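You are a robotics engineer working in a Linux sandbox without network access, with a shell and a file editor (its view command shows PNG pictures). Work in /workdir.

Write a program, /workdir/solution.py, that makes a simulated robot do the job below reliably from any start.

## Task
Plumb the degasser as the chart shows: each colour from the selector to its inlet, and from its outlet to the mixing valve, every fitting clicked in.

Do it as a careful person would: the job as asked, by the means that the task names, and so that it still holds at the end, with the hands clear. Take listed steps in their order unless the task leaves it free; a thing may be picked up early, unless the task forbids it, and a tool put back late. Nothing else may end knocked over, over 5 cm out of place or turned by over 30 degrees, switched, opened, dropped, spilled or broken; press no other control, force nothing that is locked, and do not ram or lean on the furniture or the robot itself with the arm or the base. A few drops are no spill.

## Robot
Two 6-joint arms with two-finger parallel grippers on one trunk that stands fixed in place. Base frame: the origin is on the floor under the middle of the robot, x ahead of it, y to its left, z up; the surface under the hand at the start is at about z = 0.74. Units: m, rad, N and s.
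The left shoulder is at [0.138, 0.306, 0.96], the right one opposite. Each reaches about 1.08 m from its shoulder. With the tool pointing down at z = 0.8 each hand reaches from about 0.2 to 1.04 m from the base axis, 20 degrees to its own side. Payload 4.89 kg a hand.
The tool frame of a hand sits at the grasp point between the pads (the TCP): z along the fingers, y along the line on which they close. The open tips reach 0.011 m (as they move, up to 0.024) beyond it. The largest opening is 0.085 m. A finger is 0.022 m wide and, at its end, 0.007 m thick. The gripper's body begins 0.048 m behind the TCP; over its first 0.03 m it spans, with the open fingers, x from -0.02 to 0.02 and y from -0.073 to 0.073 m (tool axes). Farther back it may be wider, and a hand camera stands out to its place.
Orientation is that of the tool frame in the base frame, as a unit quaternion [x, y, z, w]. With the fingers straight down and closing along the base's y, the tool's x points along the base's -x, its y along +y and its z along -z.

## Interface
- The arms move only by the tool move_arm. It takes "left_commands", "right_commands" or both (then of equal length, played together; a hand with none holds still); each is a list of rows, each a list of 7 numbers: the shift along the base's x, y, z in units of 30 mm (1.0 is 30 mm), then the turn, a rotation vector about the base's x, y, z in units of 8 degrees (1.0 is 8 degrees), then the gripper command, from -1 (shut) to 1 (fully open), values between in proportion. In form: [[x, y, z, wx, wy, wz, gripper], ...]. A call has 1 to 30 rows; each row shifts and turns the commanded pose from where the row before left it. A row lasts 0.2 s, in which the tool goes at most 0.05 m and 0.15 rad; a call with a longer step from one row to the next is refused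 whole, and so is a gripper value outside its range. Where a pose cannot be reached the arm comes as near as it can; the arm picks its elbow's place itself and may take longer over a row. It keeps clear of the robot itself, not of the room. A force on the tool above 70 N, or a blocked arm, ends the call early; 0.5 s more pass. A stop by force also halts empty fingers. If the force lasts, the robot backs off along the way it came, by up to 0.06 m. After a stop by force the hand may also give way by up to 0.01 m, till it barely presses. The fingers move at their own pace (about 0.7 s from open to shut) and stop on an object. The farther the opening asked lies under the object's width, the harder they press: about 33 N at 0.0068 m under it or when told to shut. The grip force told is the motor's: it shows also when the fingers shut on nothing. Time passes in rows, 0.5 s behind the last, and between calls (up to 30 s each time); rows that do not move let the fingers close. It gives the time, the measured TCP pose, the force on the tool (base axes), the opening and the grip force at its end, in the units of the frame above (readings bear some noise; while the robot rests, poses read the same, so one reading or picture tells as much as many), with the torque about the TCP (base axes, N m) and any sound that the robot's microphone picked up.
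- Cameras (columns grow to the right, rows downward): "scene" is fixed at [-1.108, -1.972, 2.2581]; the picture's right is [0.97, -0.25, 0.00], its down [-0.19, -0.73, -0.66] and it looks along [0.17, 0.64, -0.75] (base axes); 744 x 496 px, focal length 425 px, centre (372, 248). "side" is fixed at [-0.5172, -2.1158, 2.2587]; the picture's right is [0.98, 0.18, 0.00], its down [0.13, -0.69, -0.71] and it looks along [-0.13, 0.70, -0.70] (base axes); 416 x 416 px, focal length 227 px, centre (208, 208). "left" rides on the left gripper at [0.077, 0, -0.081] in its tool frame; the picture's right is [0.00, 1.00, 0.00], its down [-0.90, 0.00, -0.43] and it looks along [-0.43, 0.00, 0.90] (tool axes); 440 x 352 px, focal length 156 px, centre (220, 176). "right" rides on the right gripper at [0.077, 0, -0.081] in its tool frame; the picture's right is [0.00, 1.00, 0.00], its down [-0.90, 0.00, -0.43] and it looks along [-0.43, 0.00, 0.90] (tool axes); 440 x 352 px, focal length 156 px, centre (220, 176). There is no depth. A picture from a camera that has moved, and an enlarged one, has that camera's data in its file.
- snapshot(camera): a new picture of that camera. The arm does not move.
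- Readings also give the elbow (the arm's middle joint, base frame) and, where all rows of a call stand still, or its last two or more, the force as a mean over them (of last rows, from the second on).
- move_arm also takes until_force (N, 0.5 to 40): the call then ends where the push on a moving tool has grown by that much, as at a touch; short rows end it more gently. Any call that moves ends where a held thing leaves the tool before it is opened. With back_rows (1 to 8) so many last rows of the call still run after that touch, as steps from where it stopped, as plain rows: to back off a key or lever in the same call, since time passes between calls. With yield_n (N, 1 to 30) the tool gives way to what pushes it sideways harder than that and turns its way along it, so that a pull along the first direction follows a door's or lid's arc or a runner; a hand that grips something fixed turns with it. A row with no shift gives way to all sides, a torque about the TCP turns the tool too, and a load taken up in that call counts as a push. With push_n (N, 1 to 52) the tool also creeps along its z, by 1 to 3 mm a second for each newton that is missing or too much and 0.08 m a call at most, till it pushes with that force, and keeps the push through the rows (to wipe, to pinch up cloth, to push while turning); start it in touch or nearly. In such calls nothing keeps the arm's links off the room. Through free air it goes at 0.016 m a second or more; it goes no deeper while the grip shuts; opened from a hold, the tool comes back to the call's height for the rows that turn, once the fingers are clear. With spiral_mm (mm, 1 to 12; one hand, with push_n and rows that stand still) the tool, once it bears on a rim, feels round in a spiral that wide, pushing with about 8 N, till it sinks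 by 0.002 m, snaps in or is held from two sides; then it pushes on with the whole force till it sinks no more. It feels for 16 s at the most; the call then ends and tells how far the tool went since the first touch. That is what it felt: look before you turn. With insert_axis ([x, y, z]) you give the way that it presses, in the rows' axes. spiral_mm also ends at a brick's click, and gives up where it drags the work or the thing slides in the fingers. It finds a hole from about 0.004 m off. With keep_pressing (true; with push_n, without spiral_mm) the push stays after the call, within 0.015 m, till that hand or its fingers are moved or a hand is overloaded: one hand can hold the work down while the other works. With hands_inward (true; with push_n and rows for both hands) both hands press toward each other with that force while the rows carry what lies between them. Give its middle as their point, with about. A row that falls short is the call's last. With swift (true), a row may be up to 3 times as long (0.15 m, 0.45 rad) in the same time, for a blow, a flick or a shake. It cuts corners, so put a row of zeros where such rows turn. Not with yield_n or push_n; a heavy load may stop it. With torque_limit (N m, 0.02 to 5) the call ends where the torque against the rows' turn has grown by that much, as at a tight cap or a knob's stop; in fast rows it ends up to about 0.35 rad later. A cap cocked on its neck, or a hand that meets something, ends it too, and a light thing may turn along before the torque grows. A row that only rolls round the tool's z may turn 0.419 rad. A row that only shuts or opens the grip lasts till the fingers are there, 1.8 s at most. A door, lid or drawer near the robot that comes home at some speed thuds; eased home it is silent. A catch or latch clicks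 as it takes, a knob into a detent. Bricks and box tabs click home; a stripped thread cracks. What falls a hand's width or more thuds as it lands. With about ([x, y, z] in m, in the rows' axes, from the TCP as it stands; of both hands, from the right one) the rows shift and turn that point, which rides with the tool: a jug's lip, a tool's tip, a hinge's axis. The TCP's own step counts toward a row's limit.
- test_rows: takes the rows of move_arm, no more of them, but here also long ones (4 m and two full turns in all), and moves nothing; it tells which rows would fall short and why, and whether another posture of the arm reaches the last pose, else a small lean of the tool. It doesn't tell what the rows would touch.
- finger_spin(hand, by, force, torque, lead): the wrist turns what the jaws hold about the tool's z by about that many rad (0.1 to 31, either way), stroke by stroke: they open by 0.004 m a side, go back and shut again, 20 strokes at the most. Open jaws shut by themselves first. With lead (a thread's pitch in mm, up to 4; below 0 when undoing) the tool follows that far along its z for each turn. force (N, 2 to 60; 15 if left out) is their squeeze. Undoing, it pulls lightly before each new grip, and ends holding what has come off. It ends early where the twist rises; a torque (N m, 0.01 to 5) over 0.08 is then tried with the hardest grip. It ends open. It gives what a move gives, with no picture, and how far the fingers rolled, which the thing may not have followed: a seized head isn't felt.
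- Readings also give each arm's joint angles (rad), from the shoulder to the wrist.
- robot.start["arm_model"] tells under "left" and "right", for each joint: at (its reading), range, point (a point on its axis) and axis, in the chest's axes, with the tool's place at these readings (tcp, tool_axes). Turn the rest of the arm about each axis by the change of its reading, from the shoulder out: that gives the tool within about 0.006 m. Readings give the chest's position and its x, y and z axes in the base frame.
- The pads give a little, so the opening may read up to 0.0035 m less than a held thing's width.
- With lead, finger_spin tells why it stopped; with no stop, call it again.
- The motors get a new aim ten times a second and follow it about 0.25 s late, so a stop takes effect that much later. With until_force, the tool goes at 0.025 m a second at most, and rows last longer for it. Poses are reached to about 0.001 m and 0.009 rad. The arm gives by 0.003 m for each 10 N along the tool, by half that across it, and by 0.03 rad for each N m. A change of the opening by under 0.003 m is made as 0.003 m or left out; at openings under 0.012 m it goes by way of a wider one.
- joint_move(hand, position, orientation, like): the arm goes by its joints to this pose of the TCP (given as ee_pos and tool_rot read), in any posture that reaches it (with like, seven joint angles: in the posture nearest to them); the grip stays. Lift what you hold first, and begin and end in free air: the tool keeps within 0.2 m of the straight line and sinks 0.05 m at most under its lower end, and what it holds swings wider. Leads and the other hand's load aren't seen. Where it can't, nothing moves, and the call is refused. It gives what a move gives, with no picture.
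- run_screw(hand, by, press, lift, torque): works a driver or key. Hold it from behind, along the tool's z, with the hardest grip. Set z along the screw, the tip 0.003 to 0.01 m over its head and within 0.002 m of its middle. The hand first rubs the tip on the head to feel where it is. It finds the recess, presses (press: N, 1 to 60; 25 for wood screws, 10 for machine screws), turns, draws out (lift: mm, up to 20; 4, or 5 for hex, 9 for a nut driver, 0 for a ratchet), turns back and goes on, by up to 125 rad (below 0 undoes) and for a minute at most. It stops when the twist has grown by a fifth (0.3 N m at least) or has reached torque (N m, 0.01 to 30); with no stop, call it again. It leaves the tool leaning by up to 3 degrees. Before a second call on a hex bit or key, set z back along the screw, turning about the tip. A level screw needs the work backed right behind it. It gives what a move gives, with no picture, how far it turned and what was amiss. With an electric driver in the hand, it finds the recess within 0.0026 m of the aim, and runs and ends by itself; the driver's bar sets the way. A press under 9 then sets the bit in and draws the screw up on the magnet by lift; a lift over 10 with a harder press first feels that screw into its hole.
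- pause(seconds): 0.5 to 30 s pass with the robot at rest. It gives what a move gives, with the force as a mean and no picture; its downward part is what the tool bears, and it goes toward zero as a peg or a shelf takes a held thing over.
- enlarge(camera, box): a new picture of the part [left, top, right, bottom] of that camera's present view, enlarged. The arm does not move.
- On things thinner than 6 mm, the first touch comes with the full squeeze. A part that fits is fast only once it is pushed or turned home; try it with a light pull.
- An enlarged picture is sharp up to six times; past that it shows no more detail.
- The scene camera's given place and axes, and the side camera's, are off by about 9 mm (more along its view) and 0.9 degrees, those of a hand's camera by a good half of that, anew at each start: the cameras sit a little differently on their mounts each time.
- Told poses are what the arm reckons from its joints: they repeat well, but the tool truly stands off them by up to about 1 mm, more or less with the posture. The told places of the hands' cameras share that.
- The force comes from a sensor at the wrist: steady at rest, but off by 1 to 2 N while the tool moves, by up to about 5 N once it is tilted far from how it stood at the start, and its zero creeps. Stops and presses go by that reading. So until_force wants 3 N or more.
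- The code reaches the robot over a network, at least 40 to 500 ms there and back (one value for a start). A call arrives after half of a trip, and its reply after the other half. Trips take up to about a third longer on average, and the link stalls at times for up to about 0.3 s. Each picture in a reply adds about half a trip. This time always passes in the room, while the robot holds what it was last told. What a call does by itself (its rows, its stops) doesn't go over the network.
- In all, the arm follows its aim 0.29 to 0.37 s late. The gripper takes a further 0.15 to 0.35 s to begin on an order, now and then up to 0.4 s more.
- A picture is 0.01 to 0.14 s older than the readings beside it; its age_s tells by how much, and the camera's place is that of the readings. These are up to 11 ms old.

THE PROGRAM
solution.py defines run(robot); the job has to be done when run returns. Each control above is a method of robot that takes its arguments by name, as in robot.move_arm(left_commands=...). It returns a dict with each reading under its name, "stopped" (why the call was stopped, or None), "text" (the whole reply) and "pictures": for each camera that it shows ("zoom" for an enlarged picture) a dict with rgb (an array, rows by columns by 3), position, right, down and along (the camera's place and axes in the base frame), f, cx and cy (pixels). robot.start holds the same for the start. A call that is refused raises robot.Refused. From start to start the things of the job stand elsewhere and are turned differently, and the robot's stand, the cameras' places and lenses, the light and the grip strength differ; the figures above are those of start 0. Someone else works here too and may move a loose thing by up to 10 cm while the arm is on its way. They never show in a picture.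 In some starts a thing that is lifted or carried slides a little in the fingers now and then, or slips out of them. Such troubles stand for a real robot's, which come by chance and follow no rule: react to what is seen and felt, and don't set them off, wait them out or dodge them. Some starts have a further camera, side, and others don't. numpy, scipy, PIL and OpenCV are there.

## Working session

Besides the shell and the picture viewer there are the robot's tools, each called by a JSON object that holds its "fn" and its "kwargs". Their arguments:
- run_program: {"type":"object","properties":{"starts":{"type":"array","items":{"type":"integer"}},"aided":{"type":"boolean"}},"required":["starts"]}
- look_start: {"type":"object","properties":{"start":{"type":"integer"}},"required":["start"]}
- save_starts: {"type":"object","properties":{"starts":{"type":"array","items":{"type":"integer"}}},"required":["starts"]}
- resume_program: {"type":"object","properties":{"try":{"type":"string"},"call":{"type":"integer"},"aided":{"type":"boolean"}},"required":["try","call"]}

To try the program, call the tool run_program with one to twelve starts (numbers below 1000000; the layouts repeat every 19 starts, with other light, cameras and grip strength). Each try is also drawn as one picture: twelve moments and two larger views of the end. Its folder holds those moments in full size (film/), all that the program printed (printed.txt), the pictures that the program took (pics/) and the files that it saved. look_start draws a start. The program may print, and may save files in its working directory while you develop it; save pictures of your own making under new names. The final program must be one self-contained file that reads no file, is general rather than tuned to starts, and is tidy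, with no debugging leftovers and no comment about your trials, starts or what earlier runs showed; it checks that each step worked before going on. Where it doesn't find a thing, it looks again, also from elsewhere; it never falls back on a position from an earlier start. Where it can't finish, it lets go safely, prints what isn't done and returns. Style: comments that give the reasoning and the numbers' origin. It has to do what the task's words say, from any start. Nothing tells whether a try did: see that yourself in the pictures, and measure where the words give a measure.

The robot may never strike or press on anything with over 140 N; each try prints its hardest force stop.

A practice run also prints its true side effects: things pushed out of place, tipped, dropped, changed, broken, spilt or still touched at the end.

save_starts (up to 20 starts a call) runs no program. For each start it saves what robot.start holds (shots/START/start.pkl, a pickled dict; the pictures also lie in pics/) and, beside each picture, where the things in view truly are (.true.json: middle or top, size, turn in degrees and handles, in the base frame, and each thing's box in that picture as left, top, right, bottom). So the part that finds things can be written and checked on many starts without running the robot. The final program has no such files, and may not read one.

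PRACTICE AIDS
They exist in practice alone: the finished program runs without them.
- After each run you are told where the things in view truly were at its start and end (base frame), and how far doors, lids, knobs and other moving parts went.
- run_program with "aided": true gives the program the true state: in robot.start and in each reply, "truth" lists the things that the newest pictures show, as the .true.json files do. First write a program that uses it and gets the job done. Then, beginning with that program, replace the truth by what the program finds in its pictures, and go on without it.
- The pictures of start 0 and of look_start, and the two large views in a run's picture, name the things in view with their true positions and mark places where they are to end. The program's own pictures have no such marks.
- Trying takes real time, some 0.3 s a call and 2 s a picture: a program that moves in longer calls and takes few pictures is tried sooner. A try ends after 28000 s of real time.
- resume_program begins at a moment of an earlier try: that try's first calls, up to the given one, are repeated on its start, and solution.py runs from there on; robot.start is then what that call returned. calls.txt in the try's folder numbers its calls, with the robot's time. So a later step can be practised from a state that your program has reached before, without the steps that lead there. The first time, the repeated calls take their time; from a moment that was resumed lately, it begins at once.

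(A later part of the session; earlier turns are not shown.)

View /tmp/a.png

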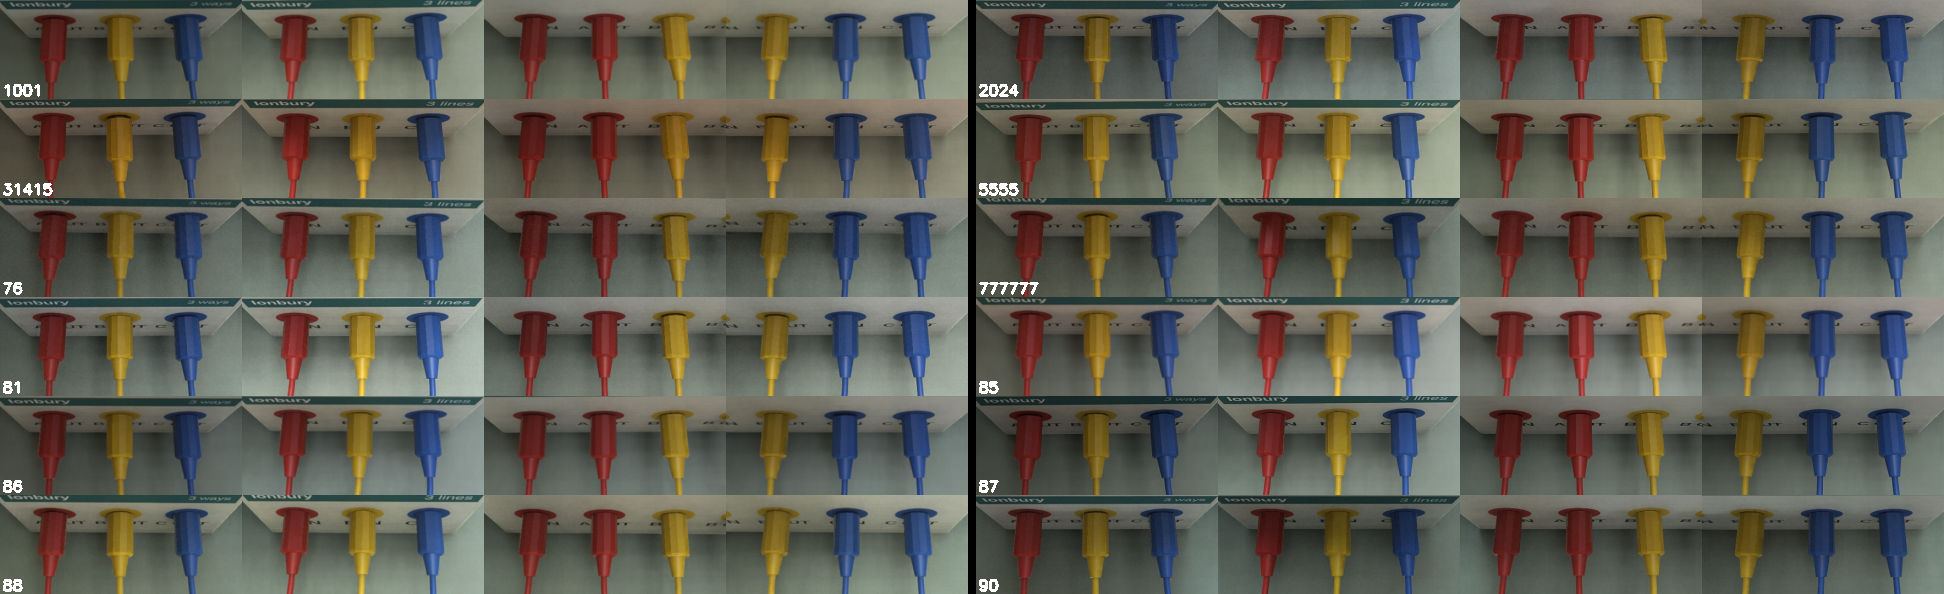

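```bash
cd /workdir; sed -n 1,420p solution.py
```

```text
"""Plumbs the degasser: six tubes, twelve push-in fittings.

The left arm does the work, guided by its own camera; the right arm is parked out of the way.
First the coloured rings round the ports are located from several sides, which also tells how the
camera sits on its mount. Then one round repeats: survey the bench, choose the next tube end, look
at it closely, grip it and push it into its port until it clicks. Since a plugged tube hangs over
the bench, ends that it would bury are laid aside first. Each round begins with a new picture, so
whatever has slipped or been moved is found again. At the end every port is inspected.

Units are metres, radians and newtons; a lean is in degrees.
"""
from collections import Counter
from dataclasses import dataclass, replace
from itertools import islice, product

import cv2
import numpy as np
from scipy import ndimage
from scipy.optimize import least_squares
from scipy.spatial.transform import Rotation

UP = np.array([0.0, 0.0, 1.0])

# The ports from left to right, as the chart and the labels give them. Channels A, B and C are red,
# yellow and blue, which are colours 0, 1 and 2 throughout. Each line is one tube of the chart.
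PORT_NAMES = ("selector A", "selector B", "selector C", "degasser A IN", "degasser A OUT", "degasser B IN",
              "degasser B OUT", "degasser C IN", "degasser C OUT", "mixing valve A", "mixing valve B", "mixing valve C")
PORTS = range(12)
PORT_BOX = np.array([0, 0, 0, 1, 1, 1, 1, 1, 1, 2, 2, 2])
PORT_COLOUR = np.array([0, 1, 2, 0, 0, 1, 1, 2, 2, 0, 1, 2])
LINES = ((0, 3), (1, 5), (2, 7), (4, 9), (6, 10), (8, 11))
OTHER_PORT = {a: b for line in LINES for a, b in (line, line[::-1])}
# Tubes that lie near their ports go first. The two outermost ones have to cross the others, which
# is easiest when those are plugged and no loose end can be dragged along.
USUAL_ORDER = (5, 6, 0, 1, 3, 11, 10, 8, 7, 2, 4, 9)

# Sizes of the equipment, measured in close-up pictures. Where it stands is found anew each time.
BENCH_Z = 0.74  # from the robot's description; only a first guess for the search
PORT_RISE = 0.048  # of the ports above the bench
PORT_SIDEWAYS = np.array([0.262, 0.226, 0.190, 0.095, 0.057, 0.019, -0.019, -0.057, -0.095, -0.190, -0.226, -0.262])
RING_INNER, RING_OUTER = 0.0065, 0.0115  # radii of the coloured ring round a port
BOX_HEIGHT = 0.10
WALL = 0.515  # to the left of the middle of the ports
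BODY_R, BODY_HALF = 0.007, 0.011  # a fitting's coloured body: radius and half its length
FITTING_HALF = 0.021  # from the body's middle to the tip of the nose, or to the end of the tapered tail
LATCH_TRAVEL = 0.0045  # a fitting that only rests against the latch stands out by this much more
TUBE_R, TUBE_LENGTH = 0.0016, 0.42
# Body, tail and the first straight bit of tube, each as (place along the axis, radius) pairs.
FITTING_PARTS = (((-BODY_HALF, 0.006), (-0.010, BODY_R), (0.010, BODY_R), (BODY_HALF, 0.006)),
                 ((-FITTING_HALF, 0.003), (-BODY_HALF, 0.0045)),
                 ((-0.046, TUBE_R), (-FITTING_HALF, TUBE_R)))

# From the robot's description and its arm model.
CAMERA = np.array([0.077, 0.0, -0.081])  # in the tool frame
FINGERTIP = np.array([0.011, 0.007, 0.024])  # half width, thickness, and reach past the TCP when shut
FULL_OPENING = 0.085
SHOULDER = np.array([0.06, 0.42, 0.96])  # on the left arm's first axis, level with its second
AXIAL_STIFFNESS, SIDE_STIFFNESS = 3600, 7000  # N/m of the arm against a port, along it and across it

GRIP_OPENING = 0.021  # 3.5 mm of play on each side of a body, yet slim enough to pass between tubes
# A grip: the tool's lean, how far the fingertips' rear corner is behind the body's middle, and how
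# high that corner is above the bench. Leaning by 11 degrees and holding the rear of the body keeps
# fingers, gripper and camera clear of the box when the fitting is home.
LOW_GRIP = (11, 0.015, 0.0008)
HIGH_GRIP = (11, 0.015, 0.0035)  # passes over a tube that lies beside the body
PORT_GRIP = (11, 0.015, 0.0008 + PORT_RISE - BODY_R)  # the low grip on a fitting that is in a port
# For moving a fitting on the bench only: the steeper leans reach close to the boxes.
SHIFTING_GRIPS = ((8, 0.010, 0.0036), (0, 0.011, 0.0036), (20, 0.008, 0.0036), (30, 0.006, 0.0036))

# Camera places for a survey: to the left of the middle of the ports, and back from them. From the
# first, all ports and the whole bench are in view and the fingers hide none of it.
VIEWPOINTS = ((0.0, 0.19), (0.15, 0.16), (-0.15, 0.16), (0.0, 0.10), (0.0, 0.30))
MOST_ROUNDS = 72  # six for each fitting


class Setback(Exception):
    """A step did not work; the job can go on after another look."""


class Unfinished(Exception):
    """The job cannot be completed."""


# ---------------------------------------------------------------- geometry

def heading(yaw, pitch=0.0):
    return np.array([np.cos(yaw) * np.cos(pitch), np.sin(yaw) * np.cos(pitch), np.sin(pitch)])


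def tool_rotation(yaw=0.0, tilt=0.0):
    """Fingers down and closing across the heading `yaw`, their tips tilted forward along it."""
    return Rotation.from_euler("ZY", [yaw, np.pi - tilt])


def camera_pose(position, yaw, tilt):
    """The tool pose that puts the hand camera at this position."""
    rotation = tool_rotation(yaw, tilt)
    return position - rotation.apply(CAMERA), rotation


def wrapped(angle):
    return (angle + np.pi) % (2 * np.pi) - np.pi


def turned(offsets, yaw):
    """Flat offsets as (along, across) the heading `yaw`."""
    return offsets[..., :2] @ np.array([heading(yaw)[:2], heading(yaw + np.pi / 2)[:2]]).T


def segment_distance(points, start, end):
    share = np.clip((points - start) @ (end - start) / ((end - start) @ (end - start) + 1e-12), 0, 1)
    return np.linalg.norm(points - start - share[..., None] * (end - start), axis=-1)


def plane_grid(origin, first_axis, first_range, second_axis, second_range):
    return origin + first_range[:, None, None] * first_axis + second_range[None, :, None] * second_axis


# ---------------------------------------------------------------- pictures

def colour_maps(rgb, balance):
    """How red, yellow and blue each pixel is: 0 for the bench, about 1 for the plastic's own colour.

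    Channel differences over brightness do not change in shadow; the 12 keeps dark noise out. Yellow
    also has more red than green, so its share is taken off the red map.
    """
    r, g, b = cv2.split(cv2.GaussianBlur(rgb.astype(np.float32), (0, 0), 0.6) / np.float32(balance))
    total = r + g + b + 12
    red_green, green_blue = (r - g) / total, (g - b) / total
    red = (red_green - 0.48 * np.maximum(green_blue, 0)) / 0.36
    return np.clip(np.dstack([red, green_blue / 0.22, -green_blue / 0.22]), 0, 1.2)


class View:
    """A picture with its camera and its colour maps."""

    def __init__(self, picture, balance):
        self.told_position = np.array(picture["position"], float)
        self.told_axes = np.array([picture["right"], picture["down"], picture["along"]], float).T
        self.position, self.axes = self.told_position, self.told_axes
        self.f = picture["f"]
        self.centre = np.array([picture["cx"], picture["cy"]]) - 0.5  # array indices count pixel middles
        self.rgb = np.asarray(picture["rgb"])
        self.maps = colour_maps(self.rgb, balance)

    def correct(self, mount):
        """Allows for the camera's shift and turn on its mount, six numbers in its own axes."""
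        self.position = self.told_position + self.told_axes @ mount[:3]
        self.axes = self.told_axes @ Rotation.from_rotvec(mount[3:]).as_matrix()
        return self

    def project(self, points):
        local = (points - self.position) @ self.axes
        return self.centre + self.f * local[..., :2] / np.maximum(local[..., 2:], 1e-3)

    def pixels_per_metre(self, point):
        return self.f / ((point - self.position) @ self.axes[:, 2])

    def sample(self, points, image=None):
        """The colour maps (or `image`) at a grid of points in space, and which of these are in view."""
        image = self.maps if image is None else image
        uv = self.project(points).astype(np.float32)
        values = cv2.remap(image, uv[..., 0], uv[..., 1], cv2.INTER_LINEAR, borderMode=cv2.BORDER_REPLICATE)
        seen = np.all((uv > -0.5) & (uv < np.array(image.shape[1::-1]) - 0.5), axis=-1)
        return values * seen[..., None], seen


def bench_colour(picture):
    """The colour of the near part of the bench. Dividing by it removes the cast of light and camera."""
    view = View(picture, (1, 1, 1))
    grid = plane_grid(UP * BENCH_Z, heading(0), np.arange(0.35, 0.52, 0.004),
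                      heading(np.pi / 2), np.arange(-0.3, 0.4, 0.004))
    rgb, seen = view.sample(grid, view.rgb.astype(np.float32))
    rgb = rgb[seen & (rgb.max(axis=-1) < 240)]
    return np.median(rgb / (rgb[:, 1:2] + 1), axis=0) if len(rgb) > 200 else None


# ---------------------------------------------------------------- the ports

@dataclass
class Row:
    """The row of ports. Its own coordinates are: into the boxes, to the left, and above the bench."""
    origin: np.ndarray  # midway between the degasser's ports
    yaw: float
    shifts: np.ndarray  # how far each box stands off its place in the row, inward and leftward

    @property
    def inward(self):
        return heading(self.yaw)

    @property
    def leftward(self):
        return heading(self.yaw + np.pi / 2)

    def point(self, inward, leftward, height):
        return self.origin + inward * self.inward + leftward * self.leftward + (height - PORT_RISE) * UP

    def local(self, point):
        offset = point - self.origin
        return np.stack([offset @ self.inward, offset @ self.leftward, offset[..., 2] + PORT_RISE], axis=-1)

    def port(self, k):
        inward, leftward = self.shifts[PORT_BOX[k]]
        return self.point(inward, PORT_SIDEWAYS[k] + leftward, PORT_RISE)

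    def seat(self, k):
        """A fitting as it sits in port k: its body touches the face."""
        return Fitting(PORT_COLOUR[k], self.port(k) - BODY_HALF * self.inward, self.yaw, port=k)


def find_row(view):
    """A rough place of the row, or None: where twelve spots of the right colours lie in a line.

    Colour between or beside the boxes counts against a place. The three scales allow for a wrong
    guess of the height.
    """
    cell = 0.003
    xs, ys, z = np.arange(0.35, 1.0, cell), np.arange(-0.6, 0.8, cell), BENCH_Z + PORT_RISE
    maps, _ = view.sample(plane_grid(UP * z, heading(0), xs, heading(np.pi / 2), ys))
    maps = cv2.GaussianBlur(maps, (0, 0), 0.005 / cell)
    strongest = maps.max(axis=2)

    def beside(image, sideways, yaw):
        return np.roll(image, -np.round(sideways * heading(yaw + np.pi / 2)[:2] / cell).astype(int), axis=(0, 1))

    best_score, best_row = 0.1, None
    for yaw, scale in product(np.radians(np.arange(-15, 15.1, 1.5)), (0.97, 1.0, 1.03)):
        score = sum(np.minimum(beside(maps[..., PORT_COLOUR[k]], PORT_SIDEWAYS[k] * scale, yaw), 0.5) for k in PORTS) / 12
        score -= sum(beside(strongest, gap, yaw) for gap in (-0.31, -0.142, 0.142, 0.31)) / 8
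        i, j = np.unravel_index(score.argmax(), score.shape)
        if score[i, j] > best_score:
            best_score, best_row = score[i, j], Row(np.array([xs[i], ys[j], z]), yaw, np.zeros((3, 2)))
    return best_row


def find_ring(view, row, k, reach):
    """The pixel of port k, or None. The face is laid flat and a ring is sought within `reach`."""
    cell = 0.0005
    span = np.arange(-32, 33) * cell
    radius = np.hypot(*np.meshgrid(span, span))
    template = cv2.GaussianBlur(((radius > RING_INNER) & (radius < RING_OUTER)).astype(np.float32), (0, 0), 2)
    steps = int(reach / cell)
    span = np.arange(-32 - steps, 33 + steps) * cell
    maps, seen = view.sample(plane_grid(row.port(k), UP, span, row.leftward, span))
    match = cv2.matchTemplate(np.ascontiguousarray(maps[..., PORT_COLOUR[k]]), template, cv2.TM_CCOEFF_NORMED)
    i, j = np.unravel_index(match.argmax(), match.shape)
    if match[i, j] < 0.6 or min(i, j) == 0 or max(i, j) == 2 * steps or not seen[i:i + 65, j:j + 65].all():
        return None

    def vertex(before, top, after):
        return 0.5 * (after - before) / (2 * top - before - after + 1e-9)

    up, left = i + vertex(*match[i - 1:i + 2, j]) - steps, j + vertex(*match[i, j - 1:j + 2]) - steps
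    return view.project(row.port(k) + cell * (up * UP + left * row.leftward))


def adjust(views, row, mount, reach):
    """Fits the row and the camera's mount together to the rings in all views.

    Returns both, the number of rings seen on each box, and the median error in pixels. The weak
    priors are the mount's stated error (some 6 mm and 0.7 degrees), boxes that stand in line to
    5 mm, and the bench's height to 10 mm.
    """
    sightings = []
    for view in views:
        rings = {k: find_ring(view.correct(mount), row, k, reach) for k in PORTS}
        rings = {k: pixel for k, pixel in rings.items() if pixel is not None}
        if rings:
            sightings.append((view, list(rings), np.array(list(rings.values()))))
    pixel_noise = 0.3

    def unpack(q):
        return Row(q[6:9], q[9], np.array([q[10:12], (0, 0), q[12:14]])), q[:6]

    def residuals(q):
        new_row, new_mount = unpack(q)
        ports = np.array([new_row.port(k) for k in PORTS])
        errors = [(view.correct(new_mount).project(ports[ks]) - pixels).ravel() / pixel_noise
                  for view, ks, pixels in sightings]
        priors = [q[:3] / 0.006, q[3:6] / 0.012, q[10:] / 0.005, [(q[8] - BENCH_Z - PORT_RISE) / 0.01]]
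        return np.concatenate(errors + priors)

    guess = np.r_[mount, row.origin, row.yaw, row.shifts[0], row.shifts[2]]
    found = least_squares(residuals, guess, loss="soft_l1", x_scale=0.001)
    counts = np.bincount(np.array([PORT_BOX[k] for _, ks, _ in sightings for k in ks], int), minlength=3)
    return *unpack(found.x), counts, pixel_noise * float(np.median(np.abs(found.fun)))


def body_depth(view, row, k):
    """How far the body of the fitting in port k reaches out from the face; 0 if there is none.

    The body is 14 mm wide and the tail 9 mm, so the body ends where the colour narrows to 11.5 mm.
    """
    cell = 0.0005
    depths = np.arange(0.012, 0.034, cell)
    maps, _ = view.sample(plane_grid(row.port(k), -row.inward, depths, row.leftward, np.arange(-0.011, 0.0111, cell)))
    wide = np.count_nonzero(maps[..., PORT_COLOUR[k]] > 0.45, axis=1) * cell > 0.0115
    wide = ndimage.binary_opening(wide, np.ones(9))  # a tube that crosses is shorter than nine cells
    return depths[wide].max() if wide[depths < 0.02].any() else 0.0


# ---------------------------------------------------------------- fittings and tubes

@dataclass
class Fitting:
    colour: int
    centre: np.ndarray  # of the body
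    yaw: float  # the way the nose points
    pitch: float = 0.0
    port: int | None = None  # where it is plugged in

    @property
    def axis(self):
        return heading(self.yaw, self.pitch)

    @property
    def tail(self):
        return self.centre - FITTING_HALF * self.axis


def outline_distance(view, centre, axis, pixels):
    """How far pixels lie outside the outline of a fitting in this pose, in metres; negative inside."""
    side = np.cross(UP, axis)
    side /= np.linalg.norm(side)
    angles = np.linspace(0, 2 * np.pi, 16, endpoint=False)[:, None]
    rim = np.cos(angles) * side + np.sin(angles) * np.cross(axis, side)
    nearest = np.inf
    for part in FITTING_PARTS:
        points = view.project(np.vstack([centre + along * axis + radius * rim for along, radius in part]))
        hull = points[cv2.convexHull(points.astype(np.float32), clockwise=False, returnPoints=False).ravel()]
        edges = np.roll(hull, -1, axis=0) - hull
        normals = edges[:, ::-1] * [1, -1] / (np.linalg.norm(edges, axis=1, keepdims=True) + 1e-9)
        nearest = np.minimum(nearest, (pixels @ normals.T - np.sum(hull * normals, axis=1)).max(axis=1))
    return nearest / view.pixels_per_metre(centre)


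def outline_masks(view, fitting):
    """How much each pixel has the fitting's colour, and which pixels another colour hides."""
    # Shine runs along the body as a pale stripe; closing with a 4 mm bar across it fills that in.
    reach = int(0.002 * view.pixels_per_metre(fitting.centre)) + 1
    along = view.project(fitting.centre) - view.project(fitting.tail)
    across = np.round(reach * along[::-1] * [1, -1] / np.linalg.norm(along)).astype(int)
    bar = cv2.line(np.zeros((2 * reach + 1,) * 2, np.uint8), (reach - across).tolist(), (reach + across).tolist(), 1)
    own = cv2.morphologyEx(view.maps[..., fitting.colour], cv2.MORPH_CLOSE, bar)
    return np.clip((own - 0.25) / 0.4, 0, 1), np.delete(view.maps, fitting.colour, axis=2).max(axis=2) > 0.45


def fit_outline(views, guess, spread):
    """Refines a fitting's pose until its outline matches its colour in the views.

    `spread` tells how far place, yaw and pitch may stray from the guess. Three passes use an ever
    narrower band of pixels round the outline and an ever sharper edge.
    """
    masks = [outline_masks(view, guess) for view in views]
    prior = pose = np.r_[guess.centre, guess.yaw, guess.pitch]
    unit = np.array([0.001, 0.001, 0.001, 0.05, 0.05])  # changes that move the outline by about 1 mm
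    for band, soft in ((0.009, 0.0008), (0.004, 0.0004), (0.002, 0.0002)):
        centre, axis = pose[:3], heading(*pose[3:])
        patches = []
        for view, (own, hidden) in zip(views, masks):
            step = max(1, int(soft * view.pixels_per_metre(centre)))
            rows, cols = np.mgrid[0:own.shape[0]:step, 0:own.shape[1]:step]
            pixels = np.c_[cols.ravel(), rows.ravel()][~hidden[rows, cols].ravel()]
            middle, end = view.project(np.array([centre, centre - 0.032 * axis]))
            pixels = pixels[(pixels - end) @ (middle - end) > 0]  # farther back the tube bends away
            pixels = pixels[np.abs(outline_distance(view, centre, axis, pixels)) < band]
            if len(pixels) < 50:
                return guess
            patches.append((view, pixels, own[pixels[:, 1], pixels[:, 0]]))
        weight = 0.03 * np.sqrt(sum(len(pixels) for _, pixels, _ in patches))

        def residuals(steps):
            q = pose + (steps - 1) * unit
            errors = [0.5 - 0.5 * np.tanh(outline_distance(view, q[:3], heading(*q[3:]), pixels) / (1.5 * soft)) - seen
                      for view, pixels, seen in patches]
            return np.concatenate(errors + [weight * (q - prior) / spread])

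        found = least_squares(residuals, np.ones(5), diff_step=0.02, max_nfev=15, xtol=1e-3, ftol=1e-4)
        pose = pose + (found.x - 1) * unit
    return Fitting(guess.colour, pose[:3], pose[3], pose[4])


class Plan:
    """Colour maps of pictures, laid flat at the height of a lying fitting, one cell to the millimetre."""
    CELL = 0.001
    STRIDE = 0.005  # of the search along a tube

    def __init__(self, views, row, inward_range, leftward_range):
        self.views, self.row = views, row
        self.corner = np.array([inward_range[0], leftward_range[0]])
        grid = plane_grid(row.point(0, 0, BODY_R), row.inward, np.arange(*inward_range, self.CELL),
                          row.leftward, np.arange(*leftward_range, self.CELL))
        samples = [view.sample(grid) for view in views]
        cover = sum(seen.astype(np.float32) for _, seen in samples)
        self.maps = sum(values for values, _ in samples) / np.maximum(cover, 1)[..., None]

    def cell(self, point):
        """Where a point shows in the plan; a raised one is shifted along the line of sight."""
        eye, point = self.row.local(self.views[0].position), self.row.local(point)
        flat = eye + (point - eye) * (eye[2] - BODY_R) / (eye[2] - point[2])
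        return (flat[:2] - self.corner) / self.CELL

    def point(self, cell):
        return self.row.point(*(self.corner + np.asarray(cell) * self.CELL), BODY_R)

    def fittings(self, colour, seated, least=0.45):
        """The loose fittings of a colour that score at `least` this much, the surest first.

        Round each thick spot of the colour a template is tried in all turns: body and tail should be
        coloured, the bench beside and ahead of them should not. Another colour may be a tube lying
        on top, so it counts in part. A perfect match scores 1.
        """
        own = np.minimum(self.maps[..., colour], 0.8) / 0.8
        other = np.minimum(np.delete(self.maps, colour, axis=2).max(axis=2), 0.8) / 0.8
        filled = np.minimum(own + 0.6 * other, 1)
        thick = cv2.GaussianBlur(own, (0, 0), 4)  # a 3 mm tube fades under this blur, a body does not
        peaks = np.argwhere((thick > 0.5) & (thick == ndimage.maximum_filter(thick, 9)))
        along, across = (a.ravel() for a in np.mgrid[-31:18:2, -12:13:2])
        body = (np.abs(along) <= 10) & (np.abs(across) <= 6)
        tail = (along < -11) & (np.abs(across) <= np.where(along > -20, 2, 0))
```

```bash
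cd /workdir; sed -n 420,860p solution.py
```

```text
        tail = (along < -11) & (np.abs(across) <= np.where(along > -20, 2, 0))
        ahead = along > 13
        beside = ~ahead & (np.abs(across) >= np.where(along >= -13, 10, 7))
        turns = np.radians(np.arange(-180, 180, 5))[:, None, None]
        shifts = np.mgrid[-8:9:2, -8:9:2].reshape(2, 1, -1, 1)
        offsets = shifts + np.array([along * np.cos(turns) - across * np.sin(turns),
                                     along * np.sin(turns) + across * np.cos(turns)])
        found = []
        for peak in peaks[np.argsort(-thick[tuple(peaks.T)])][:30]:
            cells = np.round(offsets + peak.reshape(2, 1, 1, 1)).astype(int)
            cells = tuple(np.clip(c, 0, n - 1) for c, n in zip(cells, own.shape))
            inside, outside = filled[cells], own[cells]
            score = (0.7 * inside[..., body].mean(-1) + 0.3 * inside[..., tail].mean(-1)
                     - 0.6 * outside[..., ahead].mean(-1) - 0.8 * outside[..., beside].mean(-1))
            turn, shift = np.unravel_index(score.argmax(), score.shape)
            centre = self.point(peak + shifts[:, 0, shift, 0])
            past_the_edge = self.row.local(centre)[0] < -0.31  # the floor has colours of its own
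            found.append((score.max() - 0.2 * past_the_edge, Fitting(colour, centre, self.row.yaw + turns[turn, 0, 0])))
        plugs = [self.point(self.cell(self.row.seat(k).centre)) for k in seated]
        kept = []
        for score, fitting in sorted(found, key=lambda candidate: -candidate[0]):
            if (score > least and all(np.linalg.norm(fitting.centre - plug) > 0.022 for plug in plugs)
                    and all(np.linalg.norm(fitting.centre - surer.centre) > 0.012 for surer in kept)):
                kept.append(fitting)
        return kept

    def clutter(self, fitting):
        """Offsets from a fitting to every coloured cell but those of itself and its first 9 cm of tube."""
        cells = np.argwhere(self.maps.max(axis=2) > 0.45)
        colours = self.maps[tuple(cells.T)].argmax(axis=1)
        offsets = (cells - self.cell(fitting.centre)) * self.CELL
        along, across = turned(offsets, fitting.yaw - self.row.yaw).T
        half_width = np.where(along > -0.016, 0.010, 0.007 + 0.25 * np.maximum(-0.025 - along, 0))
        own = (colours == fitting.colour) & (np.abs(across) < half_width) & (-0.11 < along) & (along < 0.016)
        nose = (colours < 2) & (np.abs(across) < 0.006) & (np.abs(along - 0.017) < 0.009)  # tan reads as red or yellow
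        return offsets[~own & ~nose]

    def crowded(self, fitting):
        """Whether anything lies where the open fingers come down round this fitting."""
        along, across = turned(self.clutter(fitting), fitting.yaw - self.row.yaw).T
        return np.count_nonzero((-0.028 < along) & (along < 0.011) & (np.abs(across) < 0.019)) > 10

    def filled(self, k):
        """Whether a band of port k's colour, 5 mm wide at least, stands before it; None if out of view."""
        grid = plane_grid(self.row.port(k), self.row.inward, np.arange(-0.026, -0.001, 0.002),
                          self.row.leftward, np.arange(-0.005, 0.0051, 0.001))
        for view in self.views:
            maps, seen = view.sample(grid)
            if seen.all():
                return bool(np.mean(np.count_nonzero(maps[..., PORT_COLOUR[k]] > 0.45, axis=1) >= 5) > 0.6)
        return None

    def follow(self, fitting):
        """Beam search along the tube behind a fitting. Each stride yields paths, headings and costs, best first.

        A path pays for leaving the colour (half as much under another tube), for bending and for
        changing its bend, so at a crossing it runs straight on as a stiff tube does.
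        """
        own = self.maps[..., fitting.colour]
        ridge = cv2.GaussianBlur(own - cv2.morphologyEx(own, cv2.MORPH_OPEN, np.ones((25, 25), np.uint8)), (0, 0), 1)
        other = np.delete(self.maps, fitting.colour, axis=2).max(axis=2)
        miss = 1 - np.maximum(np.minimum(ridge / 0.55, 1), 0.5 * np.minimum(other / 0.55, 1))
        bends = np.radians([-24, -16, -10, -6, -3, 0, 3, 6, 10, 16, 24])  # the sharpest has a 12 mm radius
        aside, askew = np.mgrid[-3:4:1.5, -0.3:0.31:0.1].reshape(2, -1)  # the fitting's pose is not exact
        yaw = fitting.yaw - self.row.yaw
        angle = yaw + np.pi + askew
        paths = (self.cell(fitting.tail) + aside[:, None] * heading(yaw + np.pi / 2)[:2])[:, None]
        bend, cost = np.zeros(len(angle)), np.zeros(len(angle))
        while True:
            parent = np.repeat(np.arange(len(angle)), len(bends))
            new_bend = np.tile(bends, len(angle))
            angle = angle[parent] + new_bend
            cell = paths[parent, -1] + self.STRIDE / self.CELL * np.c_[np.cos(angle), np.sin(angle)]
            cost = (cost[parent] + ndimage.map_coordinates(miss, cell.T, order=1, cval=0.7)
                    + 2 * new_bend ** 2 + 8 * (new_bend - bend[parent]) ** 2)
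            # Of paths that have come to the same place and heading only the cheapest goes on.
            order = np.argsort(cost)[:12000]
            state = np.round(np.c_[cell[order] / 1.5, angle[order] / 0.08]).astype(np.int64) @ [1 << 32, 1 << 16, 1]
            keep = order[np.sort(np.unique(state, return_index=True)[1])[:3000]]
            paths = np.concatenate([paths[parent[keep]], cell[keep, None]], axis=1)
            angle, bend, cost = angle[keep], new_bend[keep], cost[keep]
            yield paths, angle, cost

    def course(self, fitting, length):
        """Points along the first `length` of the tube behind a fitting."""
        paths, _, _ = next(islice(self.follow(fitting), int(length / self.STRIDE), None))
        return np.array([self.point(cell) for cell in paths[0]])

    def trace(self, first, ends):
        """For each end, the cost of the best tube of the right length that runs to it from `first`."""
        best = np.full(len(ends), np.inf)
        lengths = np.arange(self.STRIDE, 1.25 * TUBE_LENGTH, self.STRIDE)
        for length, (paths, angle, cost) in zip(lengths, self.follow(first)):
            for n, end in enumerate(ends):
                gap = np.linalg.norm(paths[:, -1] - self.cell(end.tail), axis=1)
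                kink = wrapped(angle + self.row.yaw - end.yaw)
                total = cost * TUBE_LENGTH / length + (gap / 4) ** 2 + (kink / 0.4) ** 2
                best[n] = min(best[n], total.min() + ((length - TUBE_LENGTH) / 0.015) ** 2)
        return best

    def hidden_end(self, ends):
        """Where a fitting that does not show should be: at the end of the tube that leads to no other."""
        guesses = []
        for end in ends:
            course = self.course(end, TUBE_LENGTH)
            direction = course[-3] - course[-9]
            yaw = np.arctan2(direction[1], direction[0])
            guesses.append(Fitting(end.colour, course[-3] + FITTING_HALF * heading(yaw), yaw))
        return max(guesses, key=lambda guess: min(np.linalg.norm(guess.centre - end.centre) for end in ends))


# ---------------------------------------------------------------- what goes where

@dataclass
class Step:
    """A loose fitting, the port it belongs in, and the other end of its tube."""
    fitting: Fitting
    port: int
    partner: Fitting


def pair_up(plan, ends, before):
    """Splits the four ends of one colour into two tubes.

    If they still lie much as the tubes `before` did, that settles it. Otherwise the tubes are traced,
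    helped by the way a tube is laid out: as a U with parallel ends side by side, 54 mm apart. Each cue
    is capped so that a failure of one cannot outvote the others.
    """
    def moved(pair):
        return min((sum(min(np.linalg.norm(f.centre - g.centre), 0.04) for f, g in zip(pair, order))
                    for tube in before for order in (tube, tube[::-1])), default=0.08)

    def out_of_line(f, g):
        offset = g.centre - f.centre
        errors = ((np.linalg.norm(offset) - 0.054) / 0.005, offset @ f.axis / 0.008, wrapped(f.yaw - g.yaw) / 0.1)
        return min(np.sum(np.square(errors)), 20)

    options = [option for option in (((0, 1), (2, 3)), ((0, 2), (1, 3)), ((0, 3), (1, 2)))
               if all(ends[i].port is None or ends[j].port is None for i, j in option)]
    tubes = [[[ends[i], ends[j]] for i, j in option] for option in options]
    shifts = np.array([sum(map(moved, pairs)) for pairs in tubes])
    if shifts.min() < 0.05 and np.sort(shifts)[1] > shifts.min() + 0.03:
        return tubes[shifts.argmin()]
    traced = np.array([plan.trace(end, ends) for end in ends])
    costs = [sum(min(traced[i, j], traced[j, i], 80) + out_of_line(ends[i], ends[j]) for i, j in option)
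             for option in options]
    return tubes[np.argmin(costs + shifts / 0.002)]


def on_wrong_side(step, leftward, partner_leftward, margin=0.0):
    """Whether the step's fitting, if it were this far left, would be across the other end of its tube."""
    return np.sign(OTHER_PORT[step.port] - step.port) * (leftward - partner_leftward) < margin


def shadow(port, other_end, place):
    """Whether a plugged tube would keep the fingers from a fitting lying at `place`.

    It runs straight out for 5 cm, then sags to the bench 20 cm out, veering toward its other end.
    Close to the face the gripper's width needs more room than the fingers alone.
    """
    side = PORT_SIDEWAYS[port]
    knee, foot = np.array([-0.05, side]), np.array([-0.20, side + np.clip(0.4 * (other_end - side), -0.12, 0.12)])
    return (place[0] > -0.075 and abs(place[1] - side) < 0.042) or segment_distance(place, knee, foot) < 0.023


def covered_by(row, step, place):
    """Whether `place` would be under the step's tube once its fitting is plugged."""
    if step.partner.port is None:
        return shadow(step.port, row.local(step.partner.centre)[1], place)
    return any(shadow(port, PORT_SIDEWAYS[OTHER_PORT[port]], place) for port in (step.port, step.partner.port))


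def in_the_way(row, step, steps):
    """The other steps whose fittings this one would bury, or drag against the boxes."""
    found = []
    for other in steps:
        place = row.local(other.fitting.centre)[:2]
        # Farther from the port than the tube's slack allows, the partner is pulled along.
        dragged = other.fitting is step.partner and abs(place[1] - PORT_SIDEWAYS[step.port]) > 0.28
        if other is not step and (place[0] > -0.095 if dragged else covered_by(row, step, place)):
            found.append(other)
    return found


def free_spot(plan, step, near, steps, blocked=None):
    """A place and yaw to lay the step's fitting down, 10 to 25 cm from the boxes and not far from `near`.

    Costs are in units of a 5 cm detour. The spot should be bare, within the reach of arm and tube,
    and not under a tube that is plugged earlier, least of all under that of the step `blocked`.
    """
    row, fitting = plan.row, step.fitting
    old, here, partner = (row.local(point)[:2] for point in (fitting.centre, near, step.partner.centre))
    yaw = np.clip(wrapped(fitting.yaw - row.yaw), -0.45, 0.45)
    rotation = tool_rotation(row.yaw + yaw, np.radians(LOW_GRIP[0]))
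    clutter = plan.clutter(fitting) + old
    clutter = clutter[np.abs(clutter - here).max(axis=1) < 0.25]
    ahead = clutter[np.linalg.norm(clutter - here, axis=1) > 0.02]
    earlier = [other for other in steps if other is blocked
               or (USUAL_ORDER.index(other.port) < USUAL_ORDER.index(step.port) and other.fitting is not step.partner)]

    def cost(spot):
        along, across = turned(clutter - spot, yaw).T
        cells = (np.count_nonzero((-0.036 < along) & (along < 0.026) & (np.abs(across) < 0.025))
                 + 2 * np.count_nonzero((-0.03 < along) & (along < 0.02) & (np.abs(across) < 0.02))
                 + np.count_nonzero(segment_distance(ahead, here, spot) < 0.01))
        return (np.linalg.norm(spot - here) / 0.05 + abs(spot[1] - PORT_SIDEWAYS[step.port]) / 0.12 + cells / 120
                + sum((5 if other is blocked else 1.2) * covered_by(row, other, spot) for other in earlier)
                + 3 * (np.linalg.norm(spot - old) < 0.025)
                + 10 * (spare_reach(row.point(*spot, 0.03), rotation) < 0.025)
                + 5 * (np.linalg.norm(spot - partner) > 0.33)
                + 2 * on_wrong_side(step, spot[1], partner[1], 0.02))

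    spots = product(np.arange(-0.25, -0.104, 0.0145), np.clip(here[1] + np.arange(-0.12, 0.121, 0.006), -0.38, 0.345))
    return row.point(*min(map(np.array, spots), key=cost), BODY_R), row.yaw + yaw


# ---------------------------------------------------------------- grasps

def spare_reach(position, rotation):
    """How far the wrist stays inside the left arm's range; negative outside.

    By the arm model, the arm cannot fold closer than 0.275 to its first axis; upper arm and forearm
    span 0.817, taken as 0.805, and the wrist's own links add 0.11.
    """
    wrist = position + rotation.apply([0, 0, -0.28]) - SHOULDER
    radius = np.linalg.norm(wrist[:2])
    return min(radius - 0.275, 0.805 - np.hypot(radius - 0.11, wrist[2] - 0.038))


def within_reach(position, rotation):
    """This pose, moved toward the middle of the arm's range as far as is needed."""
    outward = (position - SHOULDER) * [1, 1, 0]
    radius = np.linalg.norm(outward)
    return position + 1.1 * min(spare_reach(position, rotation), 0) * np.sign(radius - 0.55) * outward / radius, rotation


def gripper_hull(opening):
    """Corners of fingers, linkage, gripper body and camera in the tool frame."""
    half = opening / 2
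    levels = ((0.011, half + 0.007, 0.024), (0.0135, half + 0.028, -0.022), (0.0195, half + 0.015, -0.02),
              (0.02, 0.06, -0.04), (0.02, 0.07, -0.055), (0.02, 0.07, -0.07), (0.038, 0.06, -0.085), (0.038, 0.04, -0.11))
    signs = list(product((-1, 1), repeat=2))
    return np.array([(sx * x, sy * y, z) for x, y, z in levels for sx, sy in signs]
                    + [CAMERA + (sx * 0.022, sy * 0.045, 0.015) for sx, sy in signs])


def has_room(row, position, rotation, opening):
    """Whether a pose is in reach with 4 mm to spare from the boxes and, for the 0.155 wrist, the wall."""
    inward, _, height = row.local(position + rotation.apply(gripper_hull(opening))).T
    wrist_leftward = row.local(position + rotation.apply([0, 0, -0.28]))[1]
    return min(np.maximum(-inward, height - BOX_HEIGHT).min(), WALL - 0.155 - wrist_leftward,
               spare_reach(position, rotation)) > 0.004


@dataclass
class Grasp:
    """A tool pose together with the fitting that it holds, or that it drags by the tube."""
    held: Fitting
    position: np.ndarray
    rotation: Rotation
    opening: float
    tool_yaw: float

    def pose(self, centre, yaw):
        """The tool pose that puts the fitting there, level."""
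        turn = Rotation.from_euler("ZYZ", [yaw, self.held.pitch, -self.held.yaw])
        return centre + turn.apply(self.position - self.held.centre), turn * self.rotation

    def carried(self, position, rotation):
        """The fitting's centre and axis when the tool is in this pose."""
        turn = rotation * self.rotation.inv()
        return position + turn.apply(self.held.centre - self.position), turn.apply(self.held.axis)

    def withdrawn(self, height):
        """The pose drawn back along the fingers until it is this much higher."""
        along = self.rotation.apply([0, 0, 1])
        return self.position + height * along / along[2], self.rotation


def make_grasp(row, fitting, point, yaw, grip, opening):
    """Fingers astride the line through `point` along `yaw`. The hand never turns its back on the boxes."""
    lean, rear, height = grip
    tool_yaw = row.yaw + wrapped(yaw - row.yaw + np.pi * (abs(wrapped(yaw - row.yaw)) > np.radians(100)))
    rotation = tool_rotation(tool_yaw, np.radians(lean))
    corner = row.point(*row.local(point)[:2], height) - rear * heading(tool_yaw)
    return Grasp(fitting, corner - rotation.apply(FINGERTIP * [1, 0, 1]), rotation, opening, tool_yaw)


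def body_grasp(row, fitting, grip):
    """A raised nose adds to the lean, so that the hand has its usual lean once the fitting is level."""
    lean, rear, height = grip
    grip = lean + max(np.degrees(fitting.pitch), 0), rear, height
    return make_grasp(row, fitting, fitting.centre, fitting.yaw, grip, GRIP_OPENING)


def port_grasp(row, port):
    """The grasp on a fitting that is in its port but has not clicked."""
    seat = row.seat(port)
    return body_grasp(row, replace(seat, centre=seat.centre - LATCH_TRAVEL * row.inward), PORT_GRIP)


def tube_grasp(plan, fitting, wanted):
    """An upright pinch on a bare stretch of the tube, about `wanted` behind the fitting's tail."""
    row, course = plan.row, plan.course(fitting, 0.17)
    points = row.local(course)[:, :2]
    clutter = plan.clutter(fitting) + row.local(fitting.centre)[:2]
    clutter = clutter[np.min([segment_distance(clutter, *ends) for ends in zip(points, points[1:])], axis=0) > 0.004]
    pinch = (0, FINGERTIP[0], -0.001)  # the tips have to brush the bench to catch a 3 mm tube
    choices = []
    for n in range(4, len(course) - 4):
        direction = course[n - 2] - course[n + 2]
        grasp = make_grasp(row, fitting, course[n], np.arctan2(direction[1], direction[0]), pinch, 0.016)
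        along, across = turned(clutter - points[n], grasp.tool_yaw - row.yaw).T
        cells = np.count_nonzero((np.abs(along) < 0.015) & (np.abs(across) < 0.018))
        under_the_ports = points[n, 0] > -0.07
        if has_room(row, grasp.position, grasp.rotation, grasp.opening):
            choices.append((cells / 25 + abs(n * plan.STRIDE - wanted) / 0.04 + 3 * under_the_ports, grasp))
    if not choices:
        raise Setback("the tube is out of reach")
    return min(choices, key=lambda choice: choice[0])[1]


def way_in(plan, grasp):
    """The sideways offset at which the shut fingers find a gap between the tubes that hang over a fitting."""
    row = plan.row
    clutter = plan.clutter(grasp.held)
    clutter = np.vstack([clutter, 0.85 * clutter])  # from above, a tube 35 mm up shows that much farther out
    tips = turned(grasp.position + grasp.rotation.apply([0, 0, FINGERTIP[2]]) - grasp.held.centre, row.yaw)

    def shift(offset):
        return offset[0] * row.inward + offset[1] * row.leftward

    def cost(offset):
        along, across = turned(clutter - tips - offset, grasp.tool_yaw - row.yaw).T
        cells = np.count_nonzero((-0.024 < along) & (along < 0.013) & (np.abs(across) < 0.011))
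        blocked = not has_room(row, grasp.position + shift(offset), grasp.rotation, 0)
        return cells / 20 + np.linalg.norm(offset) / 0.015 + 20 * blocked

    return shift(min(np.mgrid[-0.036:0.0201:0.004, -0.036:0.0361:0.004].reshape(2, -1).T, key=cost))


# ---------------------------------------------------------------- the arm

class Arm:
    """One arm with its gripper, force sensor and camera."""

    def __init__(self, robot, side):
        self.robot, self.side = robot, side
        self.reading = robot.start
        self.opening = FULL_OPENING  # sent with every move
        self.unloaded, self.heard, self.trouble = np.zeros(3), "", None
        self.balance, self.mount, self.whole_frame = None, np.zeros(6), None

    def read(self, name):
        return np.array(self.reading[f"{self.side}_{name}"], float)

    @property
    def position(self):
        return self.read("ee_pos")

    @property
    def rotation(self):
        return Rotation.from_quat(self.read("tool_rot"))

    @property
    def load(self):
        """The force on the tool since `tare`. It needs a move that ended with two rows at rest."""
        return self.read("mean force") - self.unloaded

    def rows(self, poses, stride):
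        """Command rows through these poses: units of 30 mm and 8 degrees, each turn under the 0.15 rad limit."""
        rows, position, rotation = [], self.position, self.rotation
        gripper = 2 * self.opening / FULL_OPENING - 1
        for next_position, next_rotation in poses:
            shift, turn = next_position - position, (next_rotation * rotation.inv()).as_rotvec()
            count = int(np.ceil(max(np.linalg.norm(shift) / stride, np.linalg.norm(turn) / 0.14, 1)))
            rows += [np.r_[shift / count / 0.03, np.degrees(turn) / count / 8, gripper].tolist()] * count
            position, rotation = next_position, next_rotation
        return rows

    def try_move(self, *poses, stride=0.04, rest=0, **options):
        """Goes through the poses, then stands for `rest` rows. False if it was stopped or fell short."""
        rows = self.rows(poses + poses[-1:] * rest, stride)
        for first in range(0, len(rows), 30):
            self.reading = self.robot.move_arm(**{f"{self.side}_commands": rows[first:first + 30]}, **options)
            self.heard += str(self.reading.get("heard") or "")
            self.trouble = self.reading["stopped"] or ("out of reach" if "out of reach" in self.reading["text"] else None)
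            if self.trouble:
                return False
        return True

    def move(self, *poses, **options):
        if not self.try_move(*poses, **options):
            raise Setback(self.trouble)

    def shift(self, by, **options):
        return self.try_move((self.position + by, self.rotation), **options)

    def settle(self, position):
        """A long move ends about 1 mm off; short ones bring that under 0.5 mm."""
        for _ in range(4):
            error = position - self.position
            if np.linalg.norm(error) < 0.0005:
                break
            self.shift(0.8 * np.clip(error, -0.004, 0.004), rest=1)

    def grip(self, opening):
        self.opening = opening
        self.shift(np.zeros(3), rest=2)

    def tare(self):
        """Takes the present force as zero, since the sensor creeps, and begins to listen anew."""
        self.shift(np.zeros(3), rest=2)
        self.unloaded, self.heard = self.read("mean force"), ""

    def snapshot(self):
        picture = self.robot.snapshot(camera=self.side)["pictures"][self.side]
        self.whole_frame = picture, self.position, self.rotation
        return picture

    def look(self, box):
        picture = self.robot.enlarge(camera=self.side, box=[int(round(v)) for v in box])["pictures"]["zoom"]
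        return View(picture, self.balance).correct(self.mount)

    def look_at(self, point, size):
        """An enlarged view about `size` wide round a point, six times at most, as that is still sharp."""
        # The camera rides on the tool, so the last whole frame tells where a point shows now.
        picture, position, rotation = self.whole_frame
        view = View(picture, self.balance).correct(self.mount)
        as_then = position + (rotation * self.rotation.inv()).apply(point - self.position)
        frame = np.array(view.rgb.shape[1::-1])
        half = frame / 2 * np.clip(view.pixels_per_metre(as_then) * size / frame[0], 1 / 6, 1)
        corner = np.clip(view.project(as_then) - half, 0, frame - 2 * half)
        return self.look((*corner, *(corner + 2 * half)))


def find_ports(arm):
    """Finds the row of ports and calibrates the arm's camera on it, from new places until that succeeds."""
    # Six views (aim to the left, yaw, tilt, slope of the line of sight, distance): the wide range of
    # turns is what tells an error of the mount from an error of the row's place.
    poses = ((0.17, 25, 25, 45, 0.24), (0, 35, 25, 45, 0.22), (0, 0, 5, 55, 0.22),
```

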